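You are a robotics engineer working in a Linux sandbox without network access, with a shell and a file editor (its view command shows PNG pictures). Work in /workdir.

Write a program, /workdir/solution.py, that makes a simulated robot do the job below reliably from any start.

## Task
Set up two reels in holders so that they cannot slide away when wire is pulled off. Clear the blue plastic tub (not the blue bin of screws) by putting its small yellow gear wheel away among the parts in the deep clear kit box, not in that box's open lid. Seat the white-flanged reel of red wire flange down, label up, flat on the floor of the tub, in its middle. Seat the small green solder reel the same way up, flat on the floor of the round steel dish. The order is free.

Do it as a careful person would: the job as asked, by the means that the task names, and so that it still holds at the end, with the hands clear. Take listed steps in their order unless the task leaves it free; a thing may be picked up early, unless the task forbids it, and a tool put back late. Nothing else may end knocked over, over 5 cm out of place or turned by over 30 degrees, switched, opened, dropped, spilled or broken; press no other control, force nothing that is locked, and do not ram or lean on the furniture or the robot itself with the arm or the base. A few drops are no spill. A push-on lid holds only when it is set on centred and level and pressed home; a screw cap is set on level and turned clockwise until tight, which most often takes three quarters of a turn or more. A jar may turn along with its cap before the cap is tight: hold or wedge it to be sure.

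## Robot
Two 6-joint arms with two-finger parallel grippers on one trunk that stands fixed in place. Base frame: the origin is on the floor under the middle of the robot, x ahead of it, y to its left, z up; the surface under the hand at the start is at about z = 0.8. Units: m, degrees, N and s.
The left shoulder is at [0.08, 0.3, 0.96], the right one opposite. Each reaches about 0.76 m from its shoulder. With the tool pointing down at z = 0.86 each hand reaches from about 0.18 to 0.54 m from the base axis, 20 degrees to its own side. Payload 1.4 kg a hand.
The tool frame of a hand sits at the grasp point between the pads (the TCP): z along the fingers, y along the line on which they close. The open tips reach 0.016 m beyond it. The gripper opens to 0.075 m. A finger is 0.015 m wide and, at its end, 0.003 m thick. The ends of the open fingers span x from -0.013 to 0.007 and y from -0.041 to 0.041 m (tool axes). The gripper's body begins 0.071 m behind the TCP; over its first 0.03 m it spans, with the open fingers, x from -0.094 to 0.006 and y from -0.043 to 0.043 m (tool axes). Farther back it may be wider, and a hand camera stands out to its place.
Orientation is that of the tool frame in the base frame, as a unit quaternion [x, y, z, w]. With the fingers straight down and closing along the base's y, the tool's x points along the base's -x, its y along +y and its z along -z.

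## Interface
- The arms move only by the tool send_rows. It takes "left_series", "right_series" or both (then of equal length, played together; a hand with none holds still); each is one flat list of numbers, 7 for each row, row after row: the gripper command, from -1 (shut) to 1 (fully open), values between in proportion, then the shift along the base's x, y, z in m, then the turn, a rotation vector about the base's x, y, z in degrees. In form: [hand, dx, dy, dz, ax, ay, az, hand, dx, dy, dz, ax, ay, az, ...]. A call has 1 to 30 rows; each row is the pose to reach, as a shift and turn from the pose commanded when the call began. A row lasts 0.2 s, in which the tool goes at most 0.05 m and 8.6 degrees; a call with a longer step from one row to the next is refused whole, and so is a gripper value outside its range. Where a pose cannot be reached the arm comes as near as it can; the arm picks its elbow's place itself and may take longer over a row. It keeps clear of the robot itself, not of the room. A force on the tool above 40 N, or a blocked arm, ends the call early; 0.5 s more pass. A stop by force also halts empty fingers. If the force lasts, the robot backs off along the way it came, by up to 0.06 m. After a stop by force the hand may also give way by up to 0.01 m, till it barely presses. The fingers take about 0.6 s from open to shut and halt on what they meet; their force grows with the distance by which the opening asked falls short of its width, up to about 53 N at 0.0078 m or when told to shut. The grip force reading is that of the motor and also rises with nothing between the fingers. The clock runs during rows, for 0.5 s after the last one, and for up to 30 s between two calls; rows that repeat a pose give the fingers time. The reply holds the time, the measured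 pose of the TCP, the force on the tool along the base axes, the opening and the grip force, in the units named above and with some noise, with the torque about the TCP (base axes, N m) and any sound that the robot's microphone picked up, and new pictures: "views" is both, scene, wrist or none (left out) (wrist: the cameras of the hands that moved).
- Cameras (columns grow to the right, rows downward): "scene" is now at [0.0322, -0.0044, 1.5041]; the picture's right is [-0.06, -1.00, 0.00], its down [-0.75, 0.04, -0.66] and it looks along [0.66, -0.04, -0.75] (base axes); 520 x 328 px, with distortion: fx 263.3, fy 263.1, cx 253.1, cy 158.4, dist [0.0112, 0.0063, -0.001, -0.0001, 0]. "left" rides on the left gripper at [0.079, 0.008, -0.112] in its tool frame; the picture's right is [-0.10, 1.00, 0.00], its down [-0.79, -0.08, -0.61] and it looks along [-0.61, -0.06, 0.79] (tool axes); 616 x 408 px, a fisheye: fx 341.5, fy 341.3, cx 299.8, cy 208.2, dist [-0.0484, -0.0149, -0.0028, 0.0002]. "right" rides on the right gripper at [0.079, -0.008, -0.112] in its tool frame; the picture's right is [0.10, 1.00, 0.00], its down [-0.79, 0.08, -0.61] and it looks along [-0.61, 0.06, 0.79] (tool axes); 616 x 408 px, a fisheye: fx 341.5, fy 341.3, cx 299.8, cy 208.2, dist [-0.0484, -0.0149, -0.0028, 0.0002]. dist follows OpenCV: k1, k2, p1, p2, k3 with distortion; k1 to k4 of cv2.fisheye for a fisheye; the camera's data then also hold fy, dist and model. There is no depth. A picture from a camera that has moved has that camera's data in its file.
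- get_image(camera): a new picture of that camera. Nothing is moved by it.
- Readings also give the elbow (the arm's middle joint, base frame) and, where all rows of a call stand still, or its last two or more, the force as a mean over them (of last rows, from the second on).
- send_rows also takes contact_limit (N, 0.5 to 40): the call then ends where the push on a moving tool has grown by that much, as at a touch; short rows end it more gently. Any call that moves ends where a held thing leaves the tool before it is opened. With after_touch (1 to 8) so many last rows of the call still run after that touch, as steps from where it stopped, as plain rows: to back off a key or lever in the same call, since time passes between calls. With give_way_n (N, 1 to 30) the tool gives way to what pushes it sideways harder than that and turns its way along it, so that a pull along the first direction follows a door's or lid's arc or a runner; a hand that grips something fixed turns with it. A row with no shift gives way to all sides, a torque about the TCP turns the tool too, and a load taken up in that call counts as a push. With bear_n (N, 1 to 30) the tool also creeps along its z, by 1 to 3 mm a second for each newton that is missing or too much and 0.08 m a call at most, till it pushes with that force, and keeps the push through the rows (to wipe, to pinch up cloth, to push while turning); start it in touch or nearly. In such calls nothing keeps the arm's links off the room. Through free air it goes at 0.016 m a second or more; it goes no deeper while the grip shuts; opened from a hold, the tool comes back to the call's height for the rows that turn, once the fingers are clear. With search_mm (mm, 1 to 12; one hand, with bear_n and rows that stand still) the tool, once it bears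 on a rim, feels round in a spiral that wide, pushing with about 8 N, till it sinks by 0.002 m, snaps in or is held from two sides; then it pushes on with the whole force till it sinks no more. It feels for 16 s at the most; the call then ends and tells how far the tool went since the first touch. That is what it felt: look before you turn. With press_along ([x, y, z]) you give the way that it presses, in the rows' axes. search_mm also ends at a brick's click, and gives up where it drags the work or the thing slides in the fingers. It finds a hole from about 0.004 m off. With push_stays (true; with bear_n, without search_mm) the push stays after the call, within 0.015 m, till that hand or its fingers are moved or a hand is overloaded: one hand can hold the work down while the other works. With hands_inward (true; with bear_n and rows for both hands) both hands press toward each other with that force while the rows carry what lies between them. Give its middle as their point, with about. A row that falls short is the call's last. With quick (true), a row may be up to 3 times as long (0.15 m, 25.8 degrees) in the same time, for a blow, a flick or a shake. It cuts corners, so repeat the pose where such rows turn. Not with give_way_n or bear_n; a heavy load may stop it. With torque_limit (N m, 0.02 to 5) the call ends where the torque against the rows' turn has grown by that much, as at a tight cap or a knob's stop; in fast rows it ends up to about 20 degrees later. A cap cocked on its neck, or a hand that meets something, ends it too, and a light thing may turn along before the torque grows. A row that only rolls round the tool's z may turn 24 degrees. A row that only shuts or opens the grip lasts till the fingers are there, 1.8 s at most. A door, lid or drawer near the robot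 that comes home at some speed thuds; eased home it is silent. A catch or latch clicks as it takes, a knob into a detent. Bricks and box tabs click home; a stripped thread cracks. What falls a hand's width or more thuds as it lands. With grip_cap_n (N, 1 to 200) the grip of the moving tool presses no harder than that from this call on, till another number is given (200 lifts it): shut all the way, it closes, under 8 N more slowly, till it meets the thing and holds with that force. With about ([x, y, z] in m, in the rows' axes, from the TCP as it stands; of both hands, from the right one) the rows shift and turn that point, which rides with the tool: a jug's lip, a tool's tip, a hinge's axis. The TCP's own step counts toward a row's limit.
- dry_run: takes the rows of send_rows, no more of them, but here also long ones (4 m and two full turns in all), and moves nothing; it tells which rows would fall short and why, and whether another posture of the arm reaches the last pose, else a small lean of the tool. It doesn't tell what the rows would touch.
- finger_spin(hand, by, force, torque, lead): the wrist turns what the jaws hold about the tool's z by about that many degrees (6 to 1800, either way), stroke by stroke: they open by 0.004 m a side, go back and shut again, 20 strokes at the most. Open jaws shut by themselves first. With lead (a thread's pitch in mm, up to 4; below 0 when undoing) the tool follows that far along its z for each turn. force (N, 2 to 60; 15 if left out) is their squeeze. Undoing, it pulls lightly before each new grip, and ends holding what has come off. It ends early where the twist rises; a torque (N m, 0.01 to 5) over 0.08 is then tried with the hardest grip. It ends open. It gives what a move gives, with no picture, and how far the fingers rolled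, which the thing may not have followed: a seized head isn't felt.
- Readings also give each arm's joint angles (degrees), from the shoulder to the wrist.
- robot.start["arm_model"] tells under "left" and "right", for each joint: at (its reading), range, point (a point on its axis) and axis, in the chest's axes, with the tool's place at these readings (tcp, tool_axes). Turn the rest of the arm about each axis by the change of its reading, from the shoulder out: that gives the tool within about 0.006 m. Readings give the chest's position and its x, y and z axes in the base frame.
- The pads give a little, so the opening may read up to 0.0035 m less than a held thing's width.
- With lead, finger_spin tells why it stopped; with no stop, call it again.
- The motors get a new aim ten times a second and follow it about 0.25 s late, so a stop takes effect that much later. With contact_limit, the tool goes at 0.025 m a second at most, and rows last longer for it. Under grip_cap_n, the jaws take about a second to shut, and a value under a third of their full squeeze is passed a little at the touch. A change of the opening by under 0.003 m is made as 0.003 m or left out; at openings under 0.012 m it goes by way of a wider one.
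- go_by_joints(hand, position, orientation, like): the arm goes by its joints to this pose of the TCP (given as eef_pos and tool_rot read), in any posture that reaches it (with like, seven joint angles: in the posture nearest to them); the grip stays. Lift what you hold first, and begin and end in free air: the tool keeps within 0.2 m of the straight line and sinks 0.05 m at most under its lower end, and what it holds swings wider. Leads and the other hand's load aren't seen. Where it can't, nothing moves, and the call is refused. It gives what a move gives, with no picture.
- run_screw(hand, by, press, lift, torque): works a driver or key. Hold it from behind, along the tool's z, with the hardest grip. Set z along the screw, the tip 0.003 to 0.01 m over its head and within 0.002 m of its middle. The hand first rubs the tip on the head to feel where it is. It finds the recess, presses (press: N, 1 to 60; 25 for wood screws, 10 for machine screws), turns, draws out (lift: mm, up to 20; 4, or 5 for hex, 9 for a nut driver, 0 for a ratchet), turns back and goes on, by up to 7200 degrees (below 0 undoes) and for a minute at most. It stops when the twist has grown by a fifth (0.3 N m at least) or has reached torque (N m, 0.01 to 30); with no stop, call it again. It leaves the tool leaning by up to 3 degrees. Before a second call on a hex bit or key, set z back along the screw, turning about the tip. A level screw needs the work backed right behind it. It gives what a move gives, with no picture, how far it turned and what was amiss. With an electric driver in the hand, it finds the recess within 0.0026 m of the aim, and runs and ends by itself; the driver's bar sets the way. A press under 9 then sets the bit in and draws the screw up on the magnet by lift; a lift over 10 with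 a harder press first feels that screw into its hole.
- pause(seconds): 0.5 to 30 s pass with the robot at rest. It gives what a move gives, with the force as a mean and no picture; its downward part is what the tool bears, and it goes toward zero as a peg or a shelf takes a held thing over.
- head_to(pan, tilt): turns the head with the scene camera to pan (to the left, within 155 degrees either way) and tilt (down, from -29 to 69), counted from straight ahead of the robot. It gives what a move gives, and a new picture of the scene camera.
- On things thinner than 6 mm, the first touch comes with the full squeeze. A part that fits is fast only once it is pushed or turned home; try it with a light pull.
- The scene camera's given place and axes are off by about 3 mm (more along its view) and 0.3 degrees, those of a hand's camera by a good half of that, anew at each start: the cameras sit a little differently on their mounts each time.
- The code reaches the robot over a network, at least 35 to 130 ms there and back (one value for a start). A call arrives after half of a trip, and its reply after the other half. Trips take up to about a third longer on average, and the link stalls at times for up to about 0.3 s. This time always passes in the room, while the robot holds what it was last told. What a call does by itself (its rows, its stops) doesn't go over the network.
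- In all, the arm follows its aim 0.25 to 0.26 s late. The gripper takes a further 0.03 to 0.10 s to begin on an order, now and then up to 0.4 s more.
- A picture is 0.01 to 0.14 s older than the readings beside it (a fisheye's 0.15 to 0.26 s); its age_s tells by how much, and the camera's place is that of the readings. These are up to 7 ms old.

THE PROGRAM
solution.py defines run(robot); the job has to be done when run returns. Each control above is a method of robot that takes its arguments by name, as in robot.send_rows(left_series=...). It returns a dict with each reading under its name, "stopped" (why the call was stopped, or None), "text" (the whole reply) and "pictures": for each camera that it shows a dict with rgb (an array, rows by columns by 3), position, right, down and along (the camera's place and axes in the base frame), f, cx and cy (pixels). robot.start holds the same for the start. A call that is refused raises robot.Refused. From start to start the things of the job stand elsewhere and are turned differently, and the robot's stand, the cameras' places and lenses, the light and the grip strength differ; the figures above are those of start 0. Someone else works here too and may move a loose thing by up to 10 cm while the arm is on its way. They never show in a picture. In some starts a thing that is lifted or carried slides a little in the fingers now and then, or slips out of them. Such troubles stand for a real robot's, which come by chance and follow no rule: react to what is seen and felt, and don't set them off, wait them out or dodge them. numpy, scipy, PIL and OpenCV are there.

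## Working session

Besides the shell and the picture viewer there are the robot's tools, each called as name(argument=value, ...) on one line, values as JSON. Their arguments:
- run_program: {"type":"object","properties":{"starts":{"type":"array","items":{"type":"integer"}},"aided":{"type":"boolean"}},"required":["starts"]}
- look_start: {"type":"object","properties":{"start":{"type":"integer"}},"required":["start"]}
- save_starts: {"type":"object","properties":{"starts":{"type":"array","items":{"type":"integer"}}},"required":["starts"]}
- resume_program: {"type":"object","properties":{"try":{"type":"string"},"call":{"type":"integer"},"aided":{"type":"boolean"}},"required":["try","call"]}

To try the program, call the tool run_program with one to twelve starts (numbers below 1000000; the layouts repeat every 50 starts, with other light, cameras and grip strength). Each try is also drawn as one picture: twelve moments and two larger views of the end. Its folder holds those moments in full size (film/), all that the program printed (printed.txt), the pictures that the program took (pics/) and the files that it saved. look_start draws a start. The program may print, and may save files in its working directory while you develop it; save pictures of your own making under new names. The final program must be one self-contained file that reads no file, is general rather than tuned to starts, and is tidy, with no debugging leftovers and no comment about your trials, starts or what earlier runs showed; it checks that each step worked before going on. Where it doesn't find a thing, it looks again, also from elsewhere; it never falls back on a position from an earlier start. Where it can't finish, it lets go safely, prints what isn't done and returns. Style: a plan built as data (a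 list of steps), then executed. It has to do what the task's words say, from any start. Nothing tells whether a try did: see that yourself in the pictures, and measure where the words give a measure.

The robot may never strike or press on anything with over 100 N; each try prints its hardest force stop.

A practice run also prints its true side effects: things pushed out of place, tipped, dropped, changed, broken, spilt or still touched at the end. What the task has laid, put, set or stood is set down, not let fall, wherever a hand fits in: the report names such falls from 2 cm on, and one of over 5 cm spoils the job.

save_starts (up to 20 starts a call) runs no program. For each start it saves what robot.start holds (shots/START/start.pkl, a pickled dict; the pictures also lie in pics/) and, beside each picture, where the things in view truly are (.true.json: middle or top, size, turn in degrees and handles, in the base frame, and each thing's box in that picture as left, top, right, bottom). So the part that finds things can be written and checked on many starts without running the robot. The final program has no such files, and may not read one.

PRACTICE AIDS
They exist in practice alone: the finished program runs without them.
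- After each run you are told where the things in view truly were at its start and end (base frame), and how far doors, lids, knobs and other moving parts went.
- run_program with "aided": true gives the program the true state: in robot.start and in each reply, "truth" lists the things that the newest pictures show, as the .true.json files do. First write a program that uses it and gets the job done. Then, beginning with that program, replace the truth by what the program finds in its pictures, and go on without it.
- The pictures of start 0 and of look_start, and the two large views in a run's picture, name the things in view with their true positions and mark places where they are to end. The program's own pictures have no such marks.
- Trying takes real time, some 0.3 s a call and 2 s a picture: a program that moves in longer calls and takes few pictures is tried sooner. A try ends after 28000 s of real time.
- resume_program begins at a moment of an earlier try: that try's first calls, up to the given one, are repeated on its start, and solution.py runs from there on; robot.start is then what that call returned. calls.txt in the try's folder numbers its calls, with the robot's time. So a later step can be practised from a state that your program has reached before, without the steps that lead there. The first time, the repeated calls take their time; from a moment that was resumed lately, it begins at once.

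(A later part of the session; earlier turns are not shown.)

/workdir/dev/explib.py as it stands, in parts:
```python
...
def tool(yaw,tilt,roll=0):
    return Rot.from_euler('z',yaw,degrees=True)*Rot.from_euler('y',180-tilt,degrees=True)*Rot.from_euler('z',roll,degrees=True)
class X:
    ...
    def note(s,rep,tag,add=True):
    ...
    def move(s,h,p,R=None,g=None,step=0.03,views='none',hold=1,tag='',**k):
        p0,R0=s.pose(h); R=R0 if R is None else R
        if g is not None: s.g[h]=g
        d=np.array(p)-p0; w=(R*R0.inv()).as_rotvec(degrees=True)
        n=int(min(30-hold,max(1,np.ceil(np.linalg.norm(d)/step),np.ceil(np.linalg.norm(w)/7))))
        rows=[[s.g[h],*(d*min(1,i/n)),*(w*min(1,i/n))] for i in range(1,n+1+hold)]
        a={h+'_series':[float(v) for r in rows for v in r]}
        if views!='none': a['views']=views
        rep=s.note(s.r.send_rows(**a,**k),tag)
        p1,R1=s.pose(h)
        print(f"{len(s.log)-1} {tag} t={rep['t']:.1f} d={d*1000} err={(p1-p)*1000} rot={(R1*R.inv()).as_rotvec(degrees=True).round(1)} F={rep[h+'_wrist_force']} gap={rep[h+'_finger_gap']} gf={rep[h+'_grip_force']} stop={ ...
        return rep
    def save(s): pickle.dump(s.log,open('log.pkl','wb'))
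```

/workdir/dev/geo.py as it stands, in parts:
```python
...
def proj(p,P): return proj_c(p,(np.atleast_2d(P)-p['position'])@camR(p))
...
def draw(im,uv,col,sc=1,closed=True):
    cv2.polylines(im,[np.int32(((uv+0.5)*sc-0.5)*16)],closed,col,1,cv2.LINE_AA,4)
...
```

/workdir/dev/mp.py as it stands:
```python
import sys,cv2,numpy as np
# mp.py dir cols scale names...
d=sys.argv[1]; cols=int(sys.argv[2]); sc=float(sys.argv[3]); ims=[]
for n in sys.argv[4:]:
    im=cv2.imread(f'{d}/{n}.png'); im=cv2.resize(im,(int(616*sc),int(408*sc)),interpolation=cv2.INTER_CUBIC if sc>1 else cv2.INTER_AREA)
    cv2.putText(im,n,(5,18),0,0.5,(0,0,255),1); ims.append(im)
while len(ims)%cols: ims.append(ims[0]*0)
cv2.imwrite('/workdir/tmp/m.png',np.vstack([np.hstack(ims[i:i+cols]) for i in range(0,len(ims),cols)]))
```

View /workdir/tmp/m0.png

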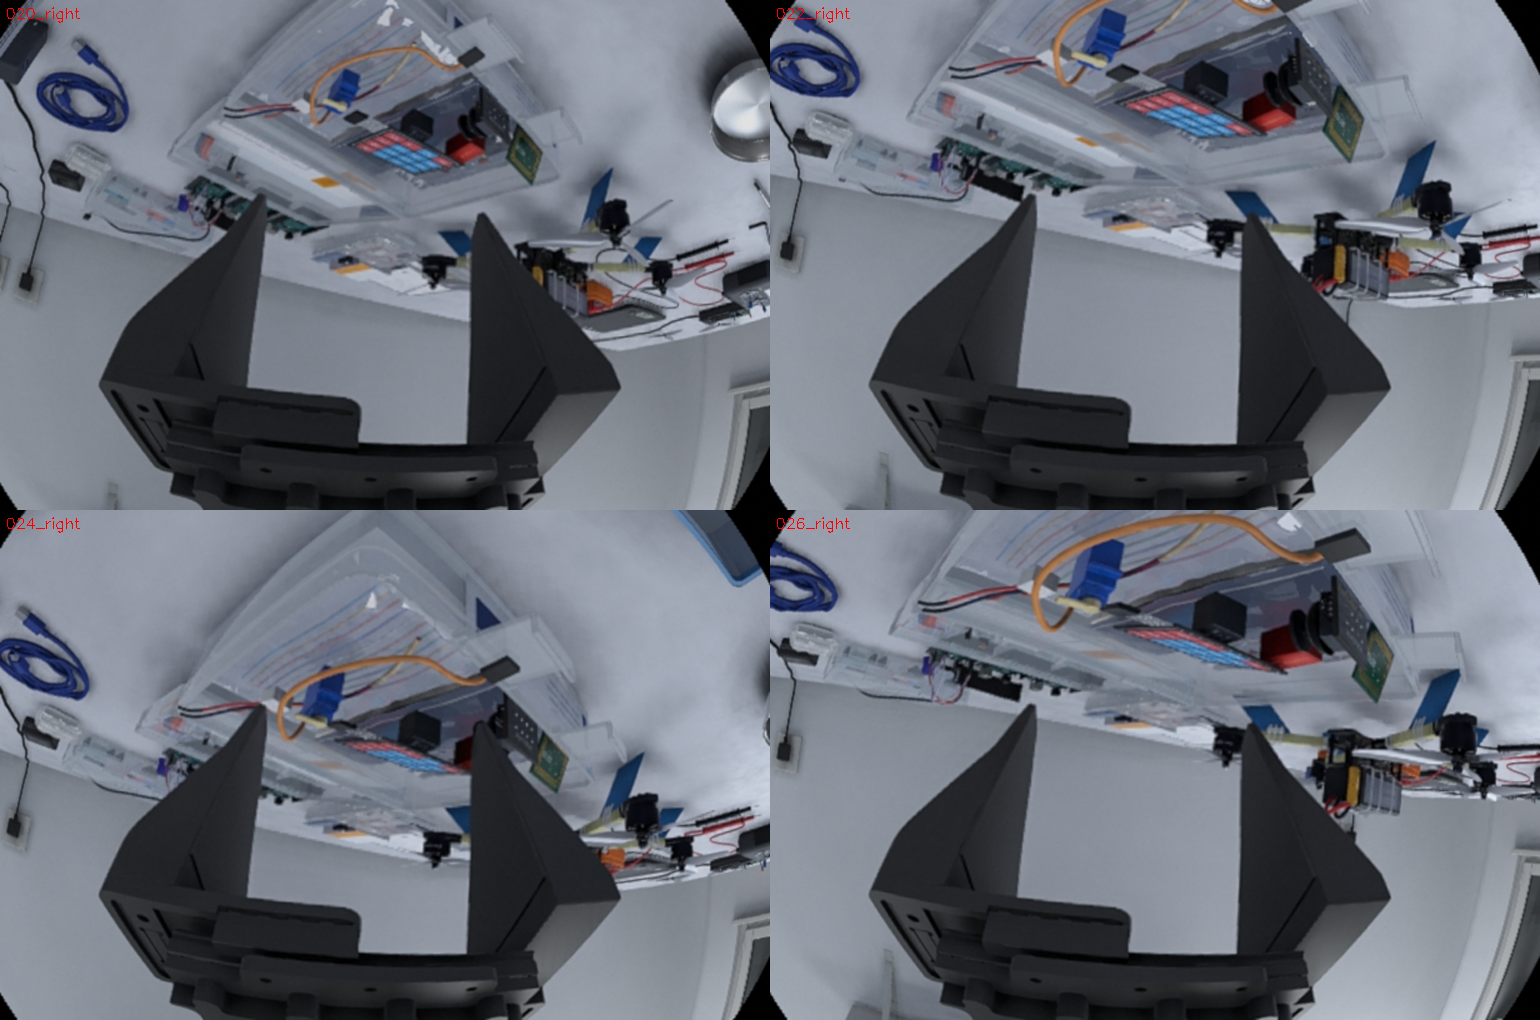

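View /workdir/tmp/m.png

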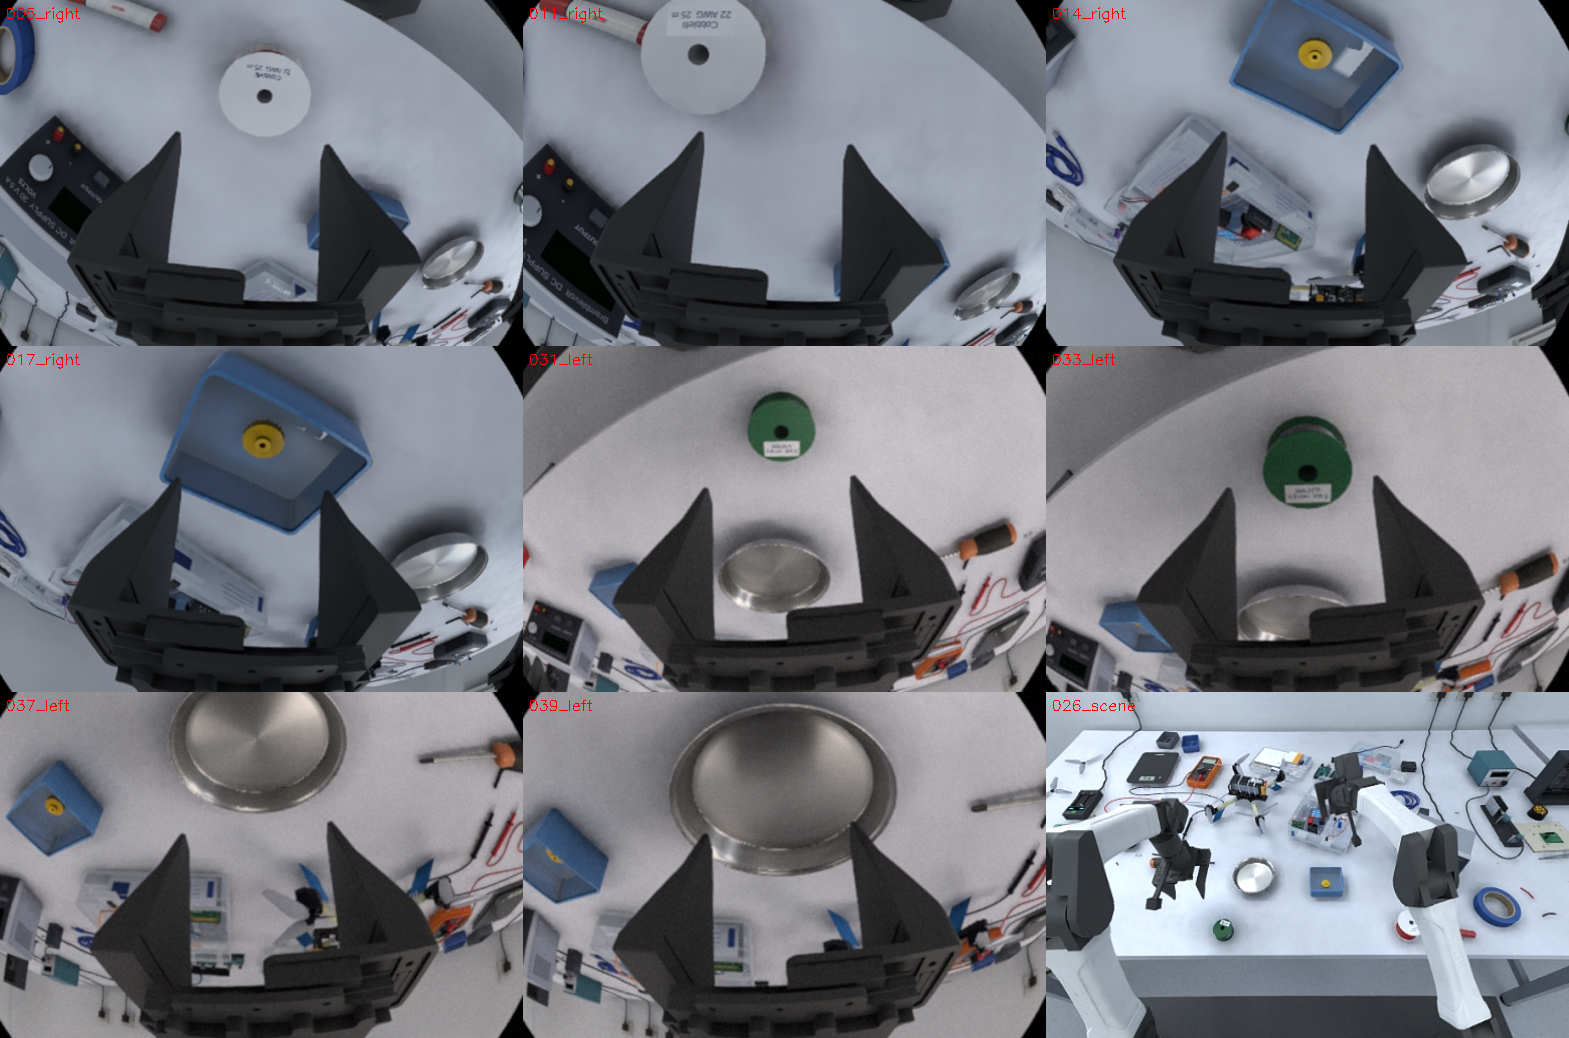

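```bash
cd /workdir; python3 - <<'E'
import cv2,numpy as np,json,pickle
a=cv2.imread('runs/003_start0/pics/020_right.png')[0:190,120:480][::-1,::-1]
b=cv2.imread('runs/003_start0/pics/024_right.png')[0:260,100:520][::-1,::-1]
a=cv2.resize(a,None,fx=3.5,fy=3.5,interpolation=cv2.INTER_CUBIC); b=cv2.resize(b,None,fx=3,fy=3,interpolation=cv2.INTER_CUBIC)
im=np.vstack([a,b]); im=np.clip(im*1.35,0,255).astype(np.uint8)
cv2.imwrite('tmp/m.png',im)
L=pickle.load(open('runs/003_start0/log.pkl','rb'))
seen={}
for tag,r in L:
    for t in r.get('truth',[]) or []:
        seen[t['name']]=t
for k,v in seen.items():
    if k not in('gear wheel','wire reel','solder reel','voltage knob','output button','supply power button'): print({a:b for a,b in v.items() if a!='box'})
E
ls runs/003_start0/film
```

```text
{'name': 'deep kit box', 'centre': [0.714, -0.085, 0.827], 'size': [0.177, 0.218, 0.055], 'yaw': 157.0, 'tilt': 0, 'foot_top_z': [0.8, 0.855]}
{'name': 'plastic cell tub', 'centre': [0.48, -0.08, 0.818], 'size': [0.084, 0.1, 0.036], 'yaw': -180.0, 'tilt': 0, 'foot_top_z': [0.8, 0.836]}
{'name': 'dish', 'top': [0.501, 0.145, 0.814], 'size': [0.082, 0.082], 'yaw': -82.0}
{'name': 'marker pen', 'centre': [0.33, -0.41, 0.809], 'size': [0.135, 0.02, 0.018], 'yaw': -100.0, 'tilt': 0, 'foot_top_z': [0.8, 0.818]}
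{'name': 'cross screwdriver', 'centre': [0.558, 0.385, 0.815], 'size': [0.204, 0.034, 0.031], 'yaw': -87.0, 'tilt': 0, 'foot_top_z': [0.8, 0.831], 'handles': [[0.555, 0.441, 0.815]]}
{'name': 'steel parts dish', 'centre': [0.501, 0.145, 0.815], 'size': [0.13, 0.127, 0.03], 'yaw': -82.0, 'tilt': 0, 'foot_top_z': [0.8, 0.83]}
{'name': 'bench power supply', 'centre': [0.561, -0.42, 0.864], 'size': [0.171, 0.131, 0.129], 'yaw': -120.0, 'tilt': 0, 'foot_top_z': [0.8, 0.929]}
{'name': 'hex key', 'centre': [0.607, 0.455, 0.802], 'size': [0.095, 0.036, 0.005], 'yaw': -100.0, 'tilt': 0, 'foot_top_z': [0.8, 0.805], 'handles': [[0.594, 0.467, 0.802]]}
{'name': 'masking tape', 'centre': [0.4, -0.57, 0.812], 'size': [0.112, 0.112, 0.025], 'yaw': -180.0, 'tilt': 0, 'foot_top_z': [0.8, 0.825]}
{'name': 'deep kit box catch', 'centre': [0.601, -0.084, 0.854], 'handles': [[0.592, -0.081, 0.853]], 'moves': 'turns', 'axis': [-0.39, -0.92, 0.0], 'pivot': [0.617, -0.091, 0.853], 'now': 90.0, 'shut_open': [0.0, 90.0]}
{'name': 'servo plug', 'centre': [0.616, -0.088, 0.857], 'size': [0.014, 0.008, 0.003], 'yaw': 167.0, 'tilt': 8, 'foot_top_z': [0.855, 0.859]}
{'name': 'joystick module', 'centre': [0.662, -0.044, 0.851], 'size': [0.036, 0.027, 0.013], 'yaw': 67.0, 'tilt': 90, 'foot_top_z': [0.838, 0.865]}
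{'name': 'servo lead', 'centre': [0.663, -0.136, 0.863], 'corners': [[0.682, -0.158, 0.871], [0.712, -0.143, 0.861], [0.623, -0.09, 0.857], [0.626, -0.118, 0.858]], 'top_z': 0.872}
{'name': 'harness wire', 'centre': [0.687, -0.123, 0.84], 'corners': [[0.726, -0.151, 0.842], [0.724, -0.142, 0.84], [0.637, -0.114, 0.839], [0.637, -0.114, 0.839]], 'top_z': 0.842}
{'name': 'servo', 'centre': [0.693, -0.139, 0.851], 'size': [0.032, 0.012, 0.026], 'yaw': 173.0, 'tilt': 0, 'foot_top_z': [0.838, 0.864]}
{'name': 'relay', 'centre': [0.705, -0.078, 0.846], 'size': [0.016, 0.019, 0.017], 'yaw': 170.0, 'tilt': 0, 'foot_top_z': [0.838, 0.855]}
{'name': 'thumb stick', 'centre': [0.675, -0.05, 0.851], 'moves': 'turns', 'axis': [0.0, 0.0, 1.0], 'pivot': [0.664, -0.045, 0.851], 'now': -0.0, 'shut_open': [-25.0, 25.0]}
{'name': 'jumper wire packet', 'centre': [0.695, -0.137, 0.829], 'size': [0.158, 0.096, 0.017], 'yaw': 157.0, 'tilt': 0, 'foot_top_z': [0.821, 0.838]}
{'name': 'servo horn', 'centre': [0.687, -0.141, 0.866], 'moves': 'turns', 'axis': [0.0, 0.0, 1.0], 'pivot': [0.688, -0.138, 0.864], 'now': -0.0, 'shut_open': [-90.0, 90.0]}
{'name': 'display carton', 'centre': [0.69, -0.149, 0.812], 'size': [0.158, 0.068, 0.017], 'yaw': 157.0, 'tilt': 0, 'foot_top_z': [0.804, 0.821]}
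{'name': 'membrane keypad', 'centre': [0.737, -0.084, 0.848], 'size': [0.07, 0.096, 0.003], 'yaw': 170.0, 'tilt': 16, 'foot_top_z': [0.837, 0.86]}
{'name': 'harness plug', 'centre': [0.725, -0.159, 0.842], 'size': [0.012, 0.015, 0.009], 'yaw': 147.0, 'tilt': 0, 'foot_top_z': [0.838, 0.847]}
{'name': 'propeller nut', 'centre': [0.701, 0.14, 0.879], 'size': [0.01, 0.009, 0.007], 'yaw': -180.0, 'tilt': 0, 'foot_top_z': [0.876, 0.883]}
{'name': 'anticlockwise propeller', 'centre': [0.692, 0.153, 0.873], 'size': [0.155, 0.151, 0.01], 'yaw': -180.0, 'tilt': 0, 'foot_top_z': [0.868, 0.878]}
{'name': 'drone motor', 'centre': [0.701, 0.14, 0.859], 'moves': 'turns', 'axis': [0.0, 0.0, 1.0], 'pivot': [0.701, 0.14, 0.851], 'now': -0.0, 'shut_open': [0.0, 360.0]}
{'name': 'sensor board', 'centre': [0.681, 0.012, 0.833], 'size': [0.044, 0.06, 0.005], 'yaw': -113.0, 'tilt': 68, 'foot_top_z': [0.804, 0.861]}
00_0s.png
01_1s.png
02_7s.png
03_11s.png
04_16s.png
05_22s.png
06_26s.png
07_29s.png
08_34s.png
09_41s.png
10_47s.png
11_47s.png
```

View /workdir/tmp/m.png

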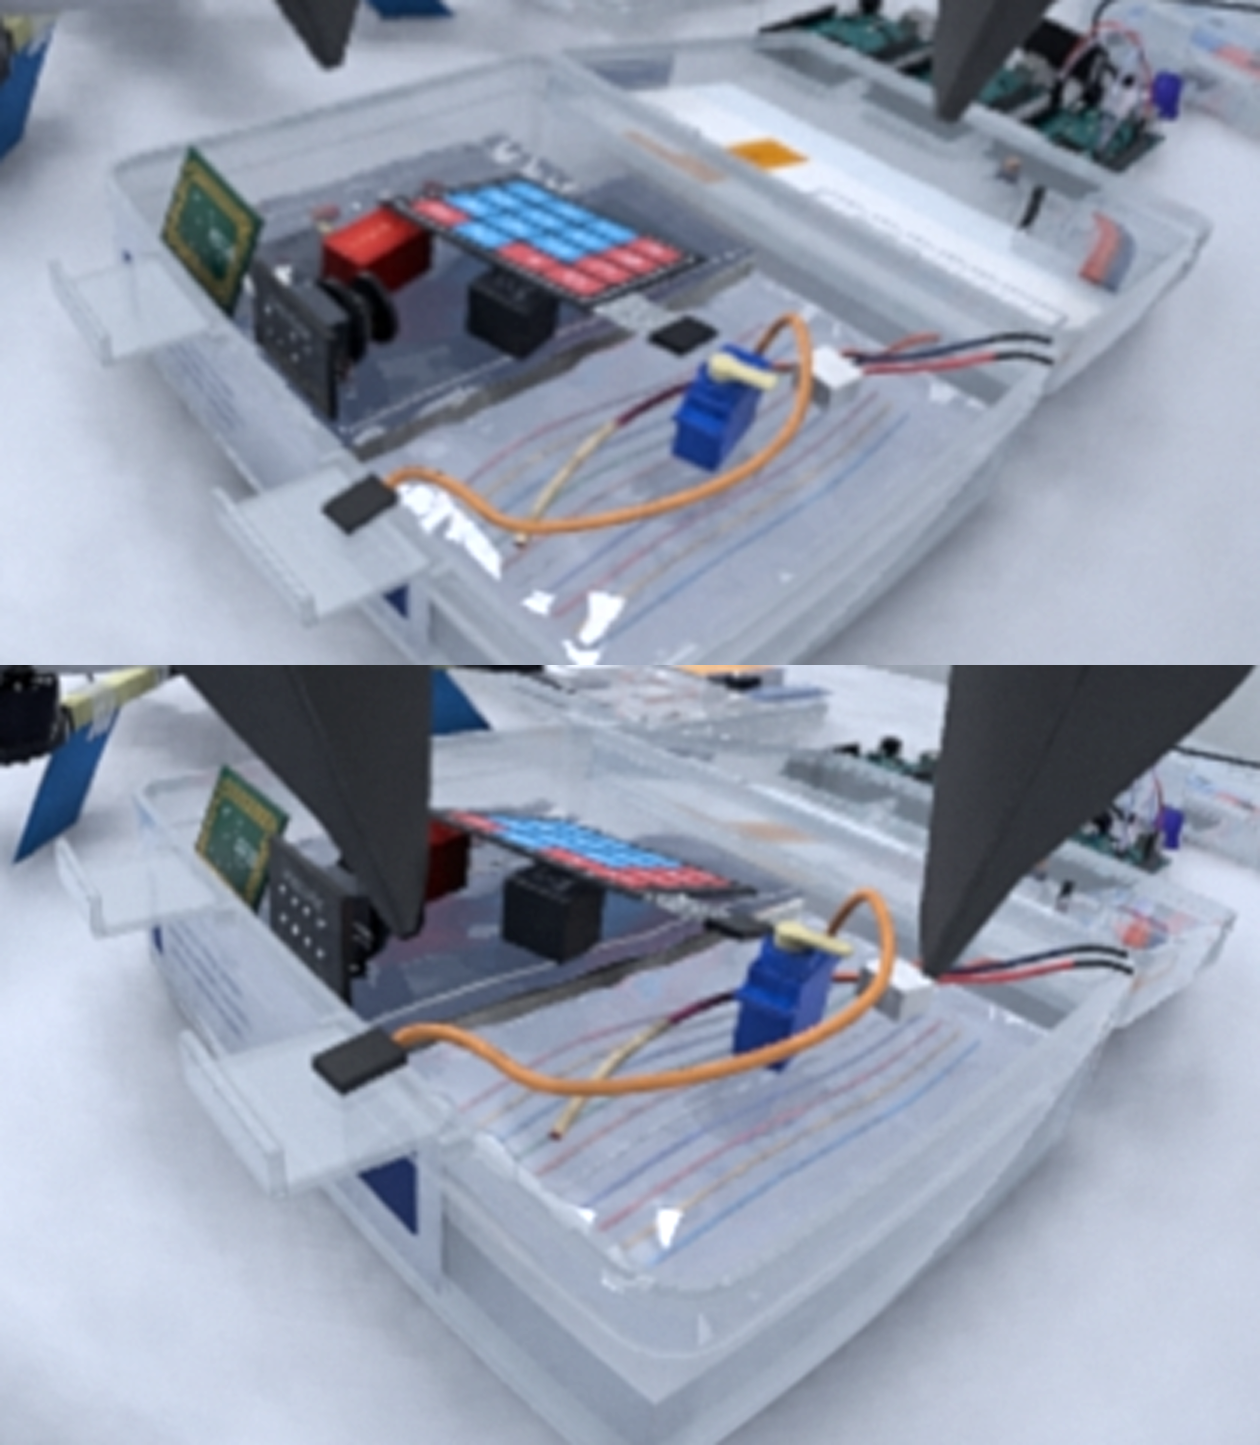

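View /workdir/runs/003_start0/film.png

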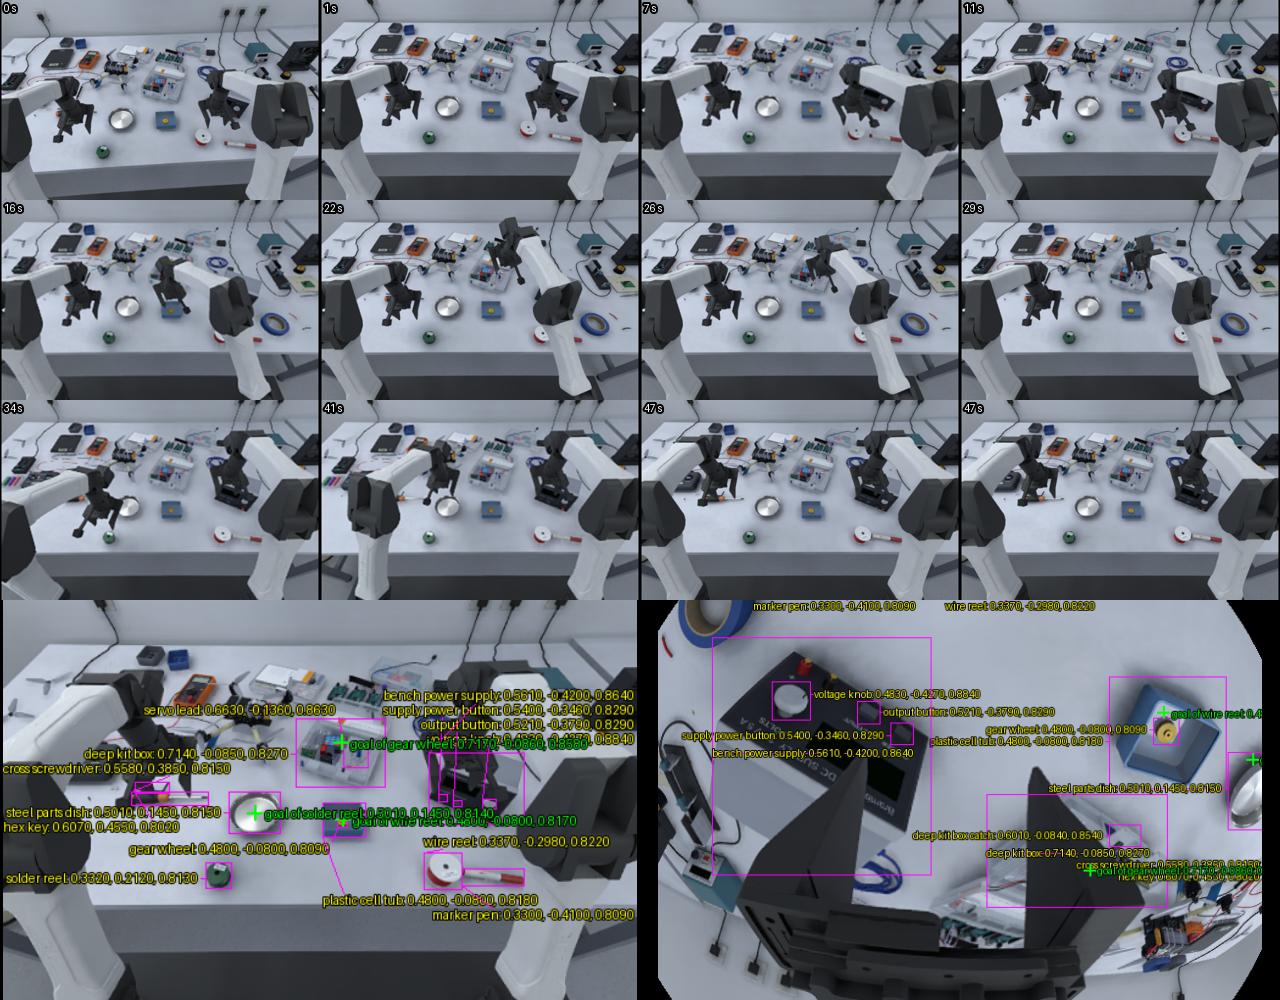

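```bash
cd /workdir
cat > dev/e2.py <<'E'
def az(h,P): return np.degrees(np.arctan2(P[1]-(.3 if h=='left' else -.3),P[0]-.06))
def run(robot):
    x=X(robot)
    import builtins
    try:
        T=x.T
        x.move('right',(.30,-.40,1.02),tool(-15,10),views='wrist'); x.move('left',(.30,.40,1.02),tool(15,10),views='wrist')
        x.note(robot.head_to(pan=0,tilt=54),'head')
        c=lambda n: np.array(T[n]['centre'])
        def hover(h,n,zs,tilt):
            for z in zs:
                P=c(n); P[2]=z
                x.move(h,P,tool(az(h,P),tilt),tag=n)
                x.move(h,P,tool(az(h,P),tilt),tag=n,views='wrist')
            P[2]=.94; x.move(h,P)
        hover('right','wire reel',(.94,.90,.872),22)
        hover('right','plastic cell tub',(.94,.89,.86),22)
        B=c('deep kit box')+[-.055,-.007,0]; B[2]=.94
        r=np.hypot(B[0]-.06,B[1]+.3); t=40+max(0,r-.63)*260
        for z in (.94,.90):
            B[2]=z
            x.move('right',B,tool(az('right',B),t),tag='box'); x.move('right',B,tool(az('right',B),t),tag='box',views='wrist')
        B[2]=.96; x.move('right',B)
        x.move('right',(.30,-.40,1.02),tool(-15,10))
        x.move('left',(.4,.3,.96),tool(0,25))
        hover('left','solder reel',(.92,.88,.855),25)
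        hover('left','steel parts dish',(.94,.89,.86),25)
        x.move('left',(.30,.40,1.02),tool(15,10),views='scene')
        if abs(robot.start['head pan, tilt'][0]+18.1)<.1:
            x.move('right',(.4,-.2,1.12),tool(20,30))
            x.move('right',(.42,-.02,1.15),tool(50,70),views='scene',tag='self')
            x.move('right',(.42,-.02,1.15),tool(50,70,-90),views='scene',tag='self')
            x.move('right',(.42,-.02,1.15),tool(50,70,0),tag='self')
            x.move('right',(.42,-.02,1.15),tool(50,70,90),views='scene',tag='self')
    finally: x.save()
E
cat dev/explib.py dev/e2.py | sed 's/^        print(f"{len/        if rep["stopped"] or np.linalg.norm(p1-p)>.015: print(f"{len/' > solution.py
```

```text
(no output)
```

run_program(starts=[1,2,4,9], aided=true)

```text
start 1: the program ran to its end; ended at 70 s after 44 calls; force stops 0; side effects: none; picture: runs/004_start1/film.png
truly, at the start (base frame, m): gear wheel middle [0.48, -0.08, 0.809], turned -180.0 degrees; deep kit box middle [0.714, -0.085, 0.827], turned 157.0 degrees; wire reel middle [0.379, -0.276, 0.822], turned 101.0 degrees; plastic cell tub middle [0.48, -0.08, 0.818], turned -180.0 degrees; solder reel middle [0.307, 0.19, 0.813], turned 93.0 degrees; dish top [0.425, 0.069, 0.814], turned 73.0 degrees; marker pen middle [0.33, -0.41, 0.809], turned -100.0 degrees; voltage knob middle [0.483, -0.427, 0.884], turned to 0.0 degrees (shut 0.0, open 270.0); output button middle [0.521, -0.379, 0.829], slid to -0.0 (shut 0.0, open 0.003); supply power button middle [0.54, -0.346, 0.829], slid to -0.0 (shut 0.0, open 0.003); cross screwdriver middle [0.558, 0.385, 0.815], turned -87.0 degrees; bench power supply middle [0.561, -0.42, 0.864], turned -120.0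 degrees; steel parts dish middle [0.425, 0.069, 0.815], turned 73.0 degrees; hex key middle [0.607, 0.455, 0.802], turned -100.0 degrees; masking tape middle [0.4, -0.57, 0.812], turned -180.0 degrees; deep kit box catch middle [0.601, -0.084, 0.854], turned to 90.0 degrees (shut 0.0, open 90.0)
truly, at the end (base frame, m): gear wheel middle [0.48, -0.08, 0.809], turned -180.0 degrees; deep kit box middle [0.714, -0.085, 0.827], turned 157.0 degrees; wire reel middle [0.379, -0.276, 0.822], turned 101.0 degrees; plastic cell tub middle [0.48, -0.08, 0.818], turned -180.0 degrees; solder reel middle [0.373, 0.164, 0.813], turned 92.0 degrees; dish top [0.425, 0.069, 0.814], turned 73.0 degrees; cross screwdriver middle [0.558, 0.385, 0.815], turned -87.0 degrees; steel parts dish middle [0.425, 0.069, 0.815], turned 73.0 degrees; deep kit box catch middle [0.601, -0.084, 0.854], turned to 90.0 degrees (shut 0.0, open 90.0); servo plug middle [0.616, -0.088, 0.857], turned 167.0 degrees; deep kit box catch middle [0.636, -0.004, 0.854], turned to 90.0 degrees (shut 0.0, open 90.0); hex key middle [0.607, 0.455, 0.802], turned -100.0 degrees; joystick module middle [0.662, -0.044, 0.851], turned 67.0 degrees; thumb stick middle [0.675, -0.05, 0.851], turned to -0.0 degrees (shut -25.0, open 25.0); servo lead middle [0.663, -0.136, 0.863]; sensor board middle [0.681, 0.012, 0.833], turned -113.0 degrees
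truly, parts that move: voltage knob turns from 0 (shut) to 270 (open) degrees: 0 at the start, 0 to 0 on the way, 0 at the end; output button slides from 0 (shut) to 3 (open) mm: -0 at the start, -0 to -0 on the way, -0 at the end; supply power button slides from 0 (shut) to 3 (open) mm: -0 at the start, -0 to -0 on the way, -0 at the end; deep kit box catch turns from 0 (shut) to 90 (open) degrees: 90 at the start, 90 to 90 on the way, 90 at the end; deep kit box catch turns from 0 (shut) to 90 (open) degrees: 90 at the start, 90 to 90 on the way, 90 at the end; deep kit box catch turns from 0 (shut) to 90 (open) degrees: 90 at the start, 90 to 90 on the way, 90 at the end; thumb stick turns from -25 (shut) to 25 (open) degrees: -0 at the start, -0 to -0 on the way, -0 at the end; servo horn turns from -90 (shut) to 90 (open) degrees: -0 at the start, -0 to -0 on the way, -0 at the end
18 box t=24.9 d=[182.7 -11.9  13.1] err=[-17.5   5.2  20.3] rot=[ 0.1 -0.7  1.1] F=[-2.1, -0.5, 0.4] gap=0.0749 gf=0.0 stop=None
19 box t=25.7 d=[ 17.5  -5.2 -20.3] err=[-17.2   3.6   3.2] rot=[-0.5  0.8  0.8] F=[-4.3, -1.4, 0.3] gap=0.0749 gf=0.1 stop=None
22  t=28.8 d=[-0.3  0.3 62.8] err=[  0.8  -0.7 -36.5] rot=[ 0.4 -1.   0.1] F=[-4.4, -1.3, 0.3] gap=0.0749 gf=0.1 stop=None

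start 2: the program ran to its end; ended at 60 s after 39 calls; force stops 0; side effects: none; picture: runs/004_start2/film.png
truly, at the start (base frame, m): gear wheel middle [0.53, -0.08, 0.809], turned -180.0 degrees; deep kit box middle [0.764, -0.085, 0.827], turned 157.0 degrees; wire reel middle [0.369, -0.198, 0.822], turned -63.0 degrees; plastic cell tub middle [0.53, -0.08, 0.818], turned -180.0 degrees; solder reel middle [0.439, 0.279, 0.813], turned -74.0 degrees; dish top [0.509, 0.078, 0.814], turned 131.0 degrees; marker pen middle [0.38, -0.41, 0.809], turned -100.0 degrees; voltage knob middle [0.533, -0.427, 0.884], turned to 0.0 degrees (shut 0.0, open 270.0); output button middle [0.571, -0.379, 0.829], slid to -0.0 (shut 0.0, open 0.003); supply power button middle [0.59, -0.346, 0.829], slid to -0.0 (shut 0.0, open 0.003); cross screwdriver middle [0.608, 0.385, 0.815], turned -87.0 degrees; bench power supply middle [0.611, -0.42, 0.864], turned -120.0 degrees; steel parts dish middle [0.509, 0.078, 0.815], turned 131.0 degrees; masking tape middle [0.45, -0.57, 0.812], turned -180.0 degrees; hex key middle [0.657, 0.455, 0.802], turned -100.0 degrees; deep kit box catch middle [0.651, -0.084, 0.854], turned to 90.0 degrees (shut 0.0, open 90.0)
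truly, at the end (base frame, m): gear wheel middle [0.53, -0.08, 0.809], turned -180.0 degrees; deep kit box middle [0.764, -0.085, 0.827], turned 157.0 degrees; wire reel middle [0.385, -0.297, 0.822], turned -60.0 degrees; plastic cell tub middle [0.53, -0.08, 0.818], turned -180.0 degrees; solder reel middle [0.439, 0.279, 0.813], turned -74.0 degrees; dish top [0.509, 0.078, 0.814], turned 131.0 degrees; marker pen middle [0.38, -0.41, 0.809], turned -100.0 degrees; voltage knob middle [0.533, -0.427, 0.884], turned to 0.0 degrees (shut 0.0, open 270.0); masking tape middle [0.45, -0.57, 0.812], turned -180.0 degrees; output button middle [0.571, -0.379, 0.829], slid to -0.0 (shut 0.0, open 0.003); supply power button middle [0.59, -0.346, 0.829], slid to -0.0 (shut 0.0, open 0.003); bench power supply middle [0.611, -0.42, 0.864], turned -120.0 degrees; cross screwdriver middle [0.608, 0.385, 0.815], turned -87.0 degrees; wire offcut middle [0.432, -0.715, 0.802], turned -80.0 degrees; hex key middle [0.657, 0.455, 0.802], turned -100.0 degrees; wire offcut middle [0.501, -0.692, 0.802], turned -150.0 degrees
truly, parts that move: voltage knob turns from 0 (shut) to 270 (open) degrees: 0 at the start, 0 to 0 on the way, 0 at the end; output button slides from 0 (shut) to 3 (open) mm: -0 at the start, -0 to -0 on the way, -0 at the end; supply power button slides from 0 (shut) to 3 (open) mm: -0 at the start, -0 to -0 on the way, -0 at the end; deep kit box catch turns from 0 (shut) to 90 (open) degrees: 90 at the start, 90 to 90 on the way, 90 at the end; deep kit box catch turns from 0 (shut) to 90 (open) degrees: 90 at the start, 90 to 90 on the way, 90 at the end; deep kit box catch turns from 0 (shut) to 90 (open) degrees: 90 at the start, 90 to 90 on the way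, 90 at the end; thumb stick turns from -25 (shut) to 25 (open) degrees: -0 at the start, -0 to -0 on the way, -0 at the end; servo horn turns from -90 (shut) to 90 (open) degrees: -0 at the start, -0 to -0 on the way, -0 at the end
18 box t=27.3 d=[178.5 -11.6  -2.4] err=[-17.5   1.2 -11.6] rot=[-1.3  3.7  0.7] F=[-5.6, -1.5, 0.4] gap=0.075 gf=0.0 stop=None
19 box t=28.2 d=[17.5 -1.2 11.6] err=[-12.7  -0.7 -18.9] rot=[-1.2  3.4  0.4] F=[0.4, 0.5, -1.1] gap=0.075 gf=0.0 stop=None
20 box t=29.2 d=[ 12.7   0.7 -21.1] err=[ 7.8  1.2 21.5] rot=[ 1.3 -3.2 -0.1] F=[-7.7, -2.1, -1.6] gap=0.075 gf=0.1 stop=None
22  t=31.5 d=[ 0.1  0.5 57.4] err=[ -5.   -3.5 -37.5] rot=[-0.5  1.7 -0.1] F=[-5.6, -1.7, -0.7] gap=0.075 gf=0.1 stop=None

start 4: the program ran to its end; ended at 55 s after 39 calls; force stops 0; side effects: none; picture: runs/004_start4/film.png
truly, at the start (base frame, m): gear wheel middle [0.48, -0.13, 0.809], turned -180.0 degrees; deep kit box middle [0.714, -0.135, 0.827], turned 157.0 degrees; wire reel middle [0.402, -0.387, 0.822], turned -175.0 degrees; plastic cell tub middle [0.48, -0.13, 0.818], turned -180.0 degrees; solder reel middle [0.454, 0.205, 0.813], turned 87.0 degrees; dish top [0.404, 0.063, 0.814], turned 72.0 degrees; cross screwdriver middle [0.558, 0.335, 0.815], turned -87.0 degrees; supply power button middle [0.54, -0.396, 0.829], slid to -0.0 (shut 0.0, open 0.003); output button middle [0.521, -0.429, 0.829], slid to -0.0 (shut 0.0, open 0.003); marker pen middle [0.33, -0.46, 0.809], turned -100.0 degrees; voltage knob middle [0.483, -0.477, 0.884], turned to 0.0 degrees (shut 0.0, open 270.0); hex key middle [0.607, 0.405, 0.802], turned -100.0 degrees; steel parts dish middle [0.404, 0.063, 0.815], turned 72.0 degrees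; bench power supply middle [0.561, -0.47, 0.864], turned -120.0 degrees; deep kit box catch middle [0.601, -0.134, 0.854], turned to 90.0 degrees (shut 0.0, open 90.0); servo plug middle [0.616, -0.138, 0.857], turned 167.0 degrees
truly, at the end (base frame, m): gear wheel middle [0.48, -0.13, 0.809], turned -180.0 degrees; deep kit box middle [0.714, -0.135, 0.827], turned 157.0 degrees; wire reel middle [0.402, -0.387, 0.822], turned -175.0 degrees; plastic cell tub middle [0.48, -0.13, 0.818], turned -180.0 degrees; solder reel middle [0.454, 0.205, 0.813], turned 87.0 degrees; dish top [0.404, 0.063, 0.814], turned 72.0 degrees; marker pen middle [0.33, -0.46, 0.809], turned -100.0 degrees; voltage knob middle [0.483, -0.477, 0.884], turned to 0.0 degrees (shut 0.0, open 270.0); output button middle [0.521, -0.429, 0.829], slid to -0.0 (shut 0.0, open 0.003); supply power button middle [0.54, -0.396, 0.829], slid to -0.0 (shut 0.0, open 0.003); bench power supply middle [0.561, -0.47, 0.864], turned -120.0 degrees; masking tape middle [0.4, -0.62, 0.812], turned -180.0 degrees; cross screwdriver middle [0.558, 0.335, 0.815], turned -87.0 degrees; hex key middle [0.607, 0.405, 0.802], turned -100.0 degrees; steel parts dish middle [0.404, 0.063, 0.815], turned 72.0 degrees; wire offcut middle [0.451, -0.742, 0.802], turned -150.0 degrees
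truly, parts that move: supply power button slides from 0 (shut) to 3 (open) mm: -0 at the start, -0 to -0 on the way, -0 at the end; output button slides from 0 (shut) to 3 (open) mm: -0 at the start, -0 to -0 on the way, -0 at the end; voltage knob turns from 0 (shut) to 270 (open) degrees: 0 at the start, 0 to 0 on the way, 0 at the end; deep kit box catch turns from 0 (shut) to 90 (open) degrees: 90 at the start, 90 to 90 on the way, 90 at the end; deep kit box catch turns from 0 (shut) to 90 (open) degrees: 90 at the start, 90 to 90 on the way, 90 at the end; deep kit box catch turns from 0 (shut) to 90 (open) degrees: 90 at the start, 90 to 90 on the way, 90 at the end; thumb stick turns from -25 (shut) to 25 (open) degrees: -0 at the start, -0 to -0 on the way, -0 at the end; servo horn turns from -90 (shut) to 90 (open) degrees: -0 at the start, -0 to -0 on the way, -0 at the end
19 box t=26.2 d=[ 2.2 -0.5  2.2] err=[ 6.1  2.3 26.6] rot=[ 1.1 -3.7  0.1] F=[-4.4, -0.7, 0.9] gap=0.075 gf=0.0 stop=None
20 box t=27.6 d=[ -6.1  -2.3 -66.6] err=[ -4.2  -3.8 -18.1] rot=[-0.7  2.5 -0.4] F=[-7.3, -1.8, -2.0] gap=0.075 gf=0.1 stop=None
22  t=29.5 d=[ 0.5  1.3 72.9] err=[  0.4  -0.6 -17.7] rot=[ 0.4 -1.4  0.1] F=[-1.9, -0.8, 0.2] gap=0.075 gf=0.1 stop=None

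start 9: the program ran to its end; ended at 55 s after 39 calls; force stops 0; side effects: none; picture: runs/004_start9/film.png
truly, at the start (base frame, m): gear wheel middle [0.53, -0.03, 0.809], turned -180.0 degrees; deep kit box middle [0.764, -0.035, 0.827], turned 157.0 degrees; wire reel middle [0.499, -0.2, 0.822], turned -162.0 degrees; plastic cell tub middle [0.53, -0.03, 0.818], turned -180.0 degrees; solder reel middle [0.541, 0.233, 0.813], turned 139.0 degrees; dish top [0.454, 0.111, 0.814], turned -4.0 degrees; marker pen middle [0.38, -0.36, 0.809], turned -100.0 degrees; output button middle [0.571, -0.329, 0.829], slid to -0.0 (shut 0.0, open 0.003); supply power button middle [0.59, -0.296, 0.829], slid to -0.0 (shut 0.0, open 0.003); steel parts dish middle [0.454, 0.111, 0.815], turned -4.0 degrees; bench power supply middle [0.611, -0.37, 0.864], turned -120.0 degrees; masking tape middle [0.45, -0.52, 0.812], turned -180.0 degrees; cross screwdriver middle [0.608, 0.435, 0.815], turned -87.0 degrees; hex key middle [0.657, 0.505, 0.802], turned -100.0 degrees; wire offcut middle [0.501, -0.642, 0.802], turned -150.0 degrees; deep kit box catch middle [0.651, -0.034, 0.854], turned to 90.0 degrees (shut 0.0, open 90.0)
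truly, at the end (base frame, m): gear wheel middle [0.53, -0.03, 0.809], turned -180.0 degrees; deep kit box middle [0.764, -0.035, 0.827], turned 157.0 degrees; wire reel middle [0.499, -0.2, 0.822], turned -162.0 degrees; plastic cell tub middle [0.53, -0.03, 0.818], turned -180.0 degrees; solder reel middle [0.541, 0.233, 0.813], turned 139.0 degrees; dish top [0.454, 0.111, 0.814], turned -4.0 degrees; marker pen middle [0.38, -0.36, 0.809], turned -100.0 degrees; voltage knob middle [0.533, -0.377, 0.884], turned to 0.0 degrees (shut 0.0, open 270.0); masking tape middle [0.45, -0.52, 0.812], turned -180.0 degrees; output button middle [0.571, -0.329, 0.829], slid to -0.0 (shut 0.0, open 0.003); bench power supply middle [0.611, -0.37, 0.864], turned -120.0 degrees; supply power button middle [0.59, -0.296, 0.829], slid to -0.0 (shut 0.0, open 0.003); wire offcut middle [0.432, -0.665, 0.802], turned -80.0 degrees; wire offcut middle [0.501, -0.642, 0.802], turned -150.0 degrees; cross screwdriver middle [0.608, 0.435, 0.815], turned -87.0 degrees; steel parts dish middle [0.454, 0.111, 0.815], turned -4.0 degrees
truly, parts that move: output button slides from 0 (shut) to 3 (open) mm: -0 at the start, -0 to -0 on the way, -0 at the end; supply power button slides from 0 (shut) to 3 (open) mm: -0 at the start, -0 to -0 on the way, -0 at the end; deep kit box catch turns from 0 (shut) to 90 (open) degrees: 90 at the start, 90 to 90 on the way, 90 at the end; voltage knob turns from 0 (shut) to 270 (open) degrees: 0 at the start, 0 to 0 on the way, 0 at the end; deep kit box catch turns from 0 (shut) to 90 (open) degrees: 90 at the start, 90 to 90 on the way, 90 at the end; deep kit box catch turns from 0 (shut) to 90 (open) degrees: 90 at the start, 90 to 90 on the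 way, 90 at the end; thumb stick turns from -25 (shut) to 25 (open) degrees: -0 at the start, -0 to -0 on the way, -0 at the end; servo horn turns from -90 (shut) to 90 (open) degrees: -0 at the start, -0 to -0 on the way, -0 at the end
```

```bash
cd /workdir; python3 - <<'E'
import sys; sys.path.insert(0,'dev')
from geo import *
L=pickle.load(open('runs/004_start1/log.pkl','rb'))
for i in (18,19,20,21,22):
    r=L[i][1]; print(i,r['right_eef_pos'],r['right_joint angles'],[k for k in r if not k.startswith(('left','right_'))], [l for l in r['text'].split('\n') if ': [' not in l and '_' not in l])
ims=[]
for tag,r in L:
    if tag=='self' and r['pictures']:
        p=r['pictures']['scene']; sc=4
        im=cv2.resize(p['rgb'][:,:,::-1],None,fx=sc,fy=sc,interpolation=cv2.INTER_CUBIC)
        im=(255*(im/255.)**.6).astype(np.uint8)
        R=Rot.from_quat(r['right_tool_rot']).as_matrix(); P=np.array(r['right_eef_pos'])
        f=lambda a: proj(p,P+np.array(a)@R.T)
        for z in(-.071,-.101): draw(im,f([[-.094,-.043,z],[.006,-.043,z],[.006,.043,z],[-.094,.043,z]]),(0,255,0),sc)
        c=np.array([.079,-.008,-.112])
        for k in np.eye(3): draw(im,f([c-k*.015,c+k*.015]),(0,0,255),sc)
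        for y in(-.0375,.0375): draw(im,f([[-.013,y,.016],[.007,y,.016],[0,y,0]]),(0,255,255),sc)
        u,v=(f([[0,0,-.07]])[0]*sc).astype(int)
        ims.append(im[max(0,v-300):max(0,v-300)+600,u-260:u+260])
cv2.imwrite('tmp/m.png',np.hstack(ims))
E
```

```text
18 [0.6415, -0.0868, 0.9603] [20.2, 64.7, 0.0, 16.8, 56.7, 90.1, -0.1] ['stopped', 'text', 't', 'right hand out of reach, approached as far as the arm can', "right joints allow a turn about the tool's z of", 'chest position', 'chest axes', 'head pan, tilt', 'truth', 'pictures'] ['t: 24.9', 'right hand out of reach, approached as far as the arm can: row 7 (row 7: the arm is stretched; short by 0.019 m and 2.0 degrees)']
19 [0.6418, -0.0884, 0.9432] [20.0, 66.3, 0.0, 16.8, 56.8, 90.1, 0.0] ['stopped', 'text', 't', 'right hand out of reach, approached as far as the arm can', "right joints allow a turn about the tool's z of", 'chest position', 'chest axes', 'head pan, tilt', 'truth', 'pictures'] ['t: 25.7', 'right hand out of reach, approached as far as the arm can: row 1 (row 1: the arm is stretched; short by 0.023 m and 1.0 degrees)']
20 [0.6578, -0.0949, 0.8992] [18.9, 66.1, 0.0, 27.6, 45.9, 89.8, -0.1] ['stopped', 'text', 't', "right joints allow a turn about the tool's z of", 'chest position', 'chest axes', 'head pan, tilt', 'truth', 'pictures'] ['t: 26.9']
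21 [0.6593, -0.0923, 0.8972] [19.1, 66.1, 0.0, 28.3, 44.7, 89.9, -0.1] ['stopped', 'text', 't', "right joints allow a turn about the tool's z of", 'chest position', 'chest axes', 'head pan, tilt', 'truth', 'pictures'] ['t: 27.9']
22 [0.6598, -0.0927, 0.9235] [19.1, 68.6, 0.0, 17.8, 51.5, 89.9, -0.1] ['stopped', 'text', 't', 'right hand out of reach, approached as far as the arm can', "right joints allow a turn about the tool's z of", 'chest position', 'chest axes', 'head pan, tilt', 'truth', 'pictures'] ['t: 28.8', 'right hand out of reach, approached as far as the arm can: row 2 (row 2: the arm is stretched; short by 0.021 m and 0.0 degrees)']
```

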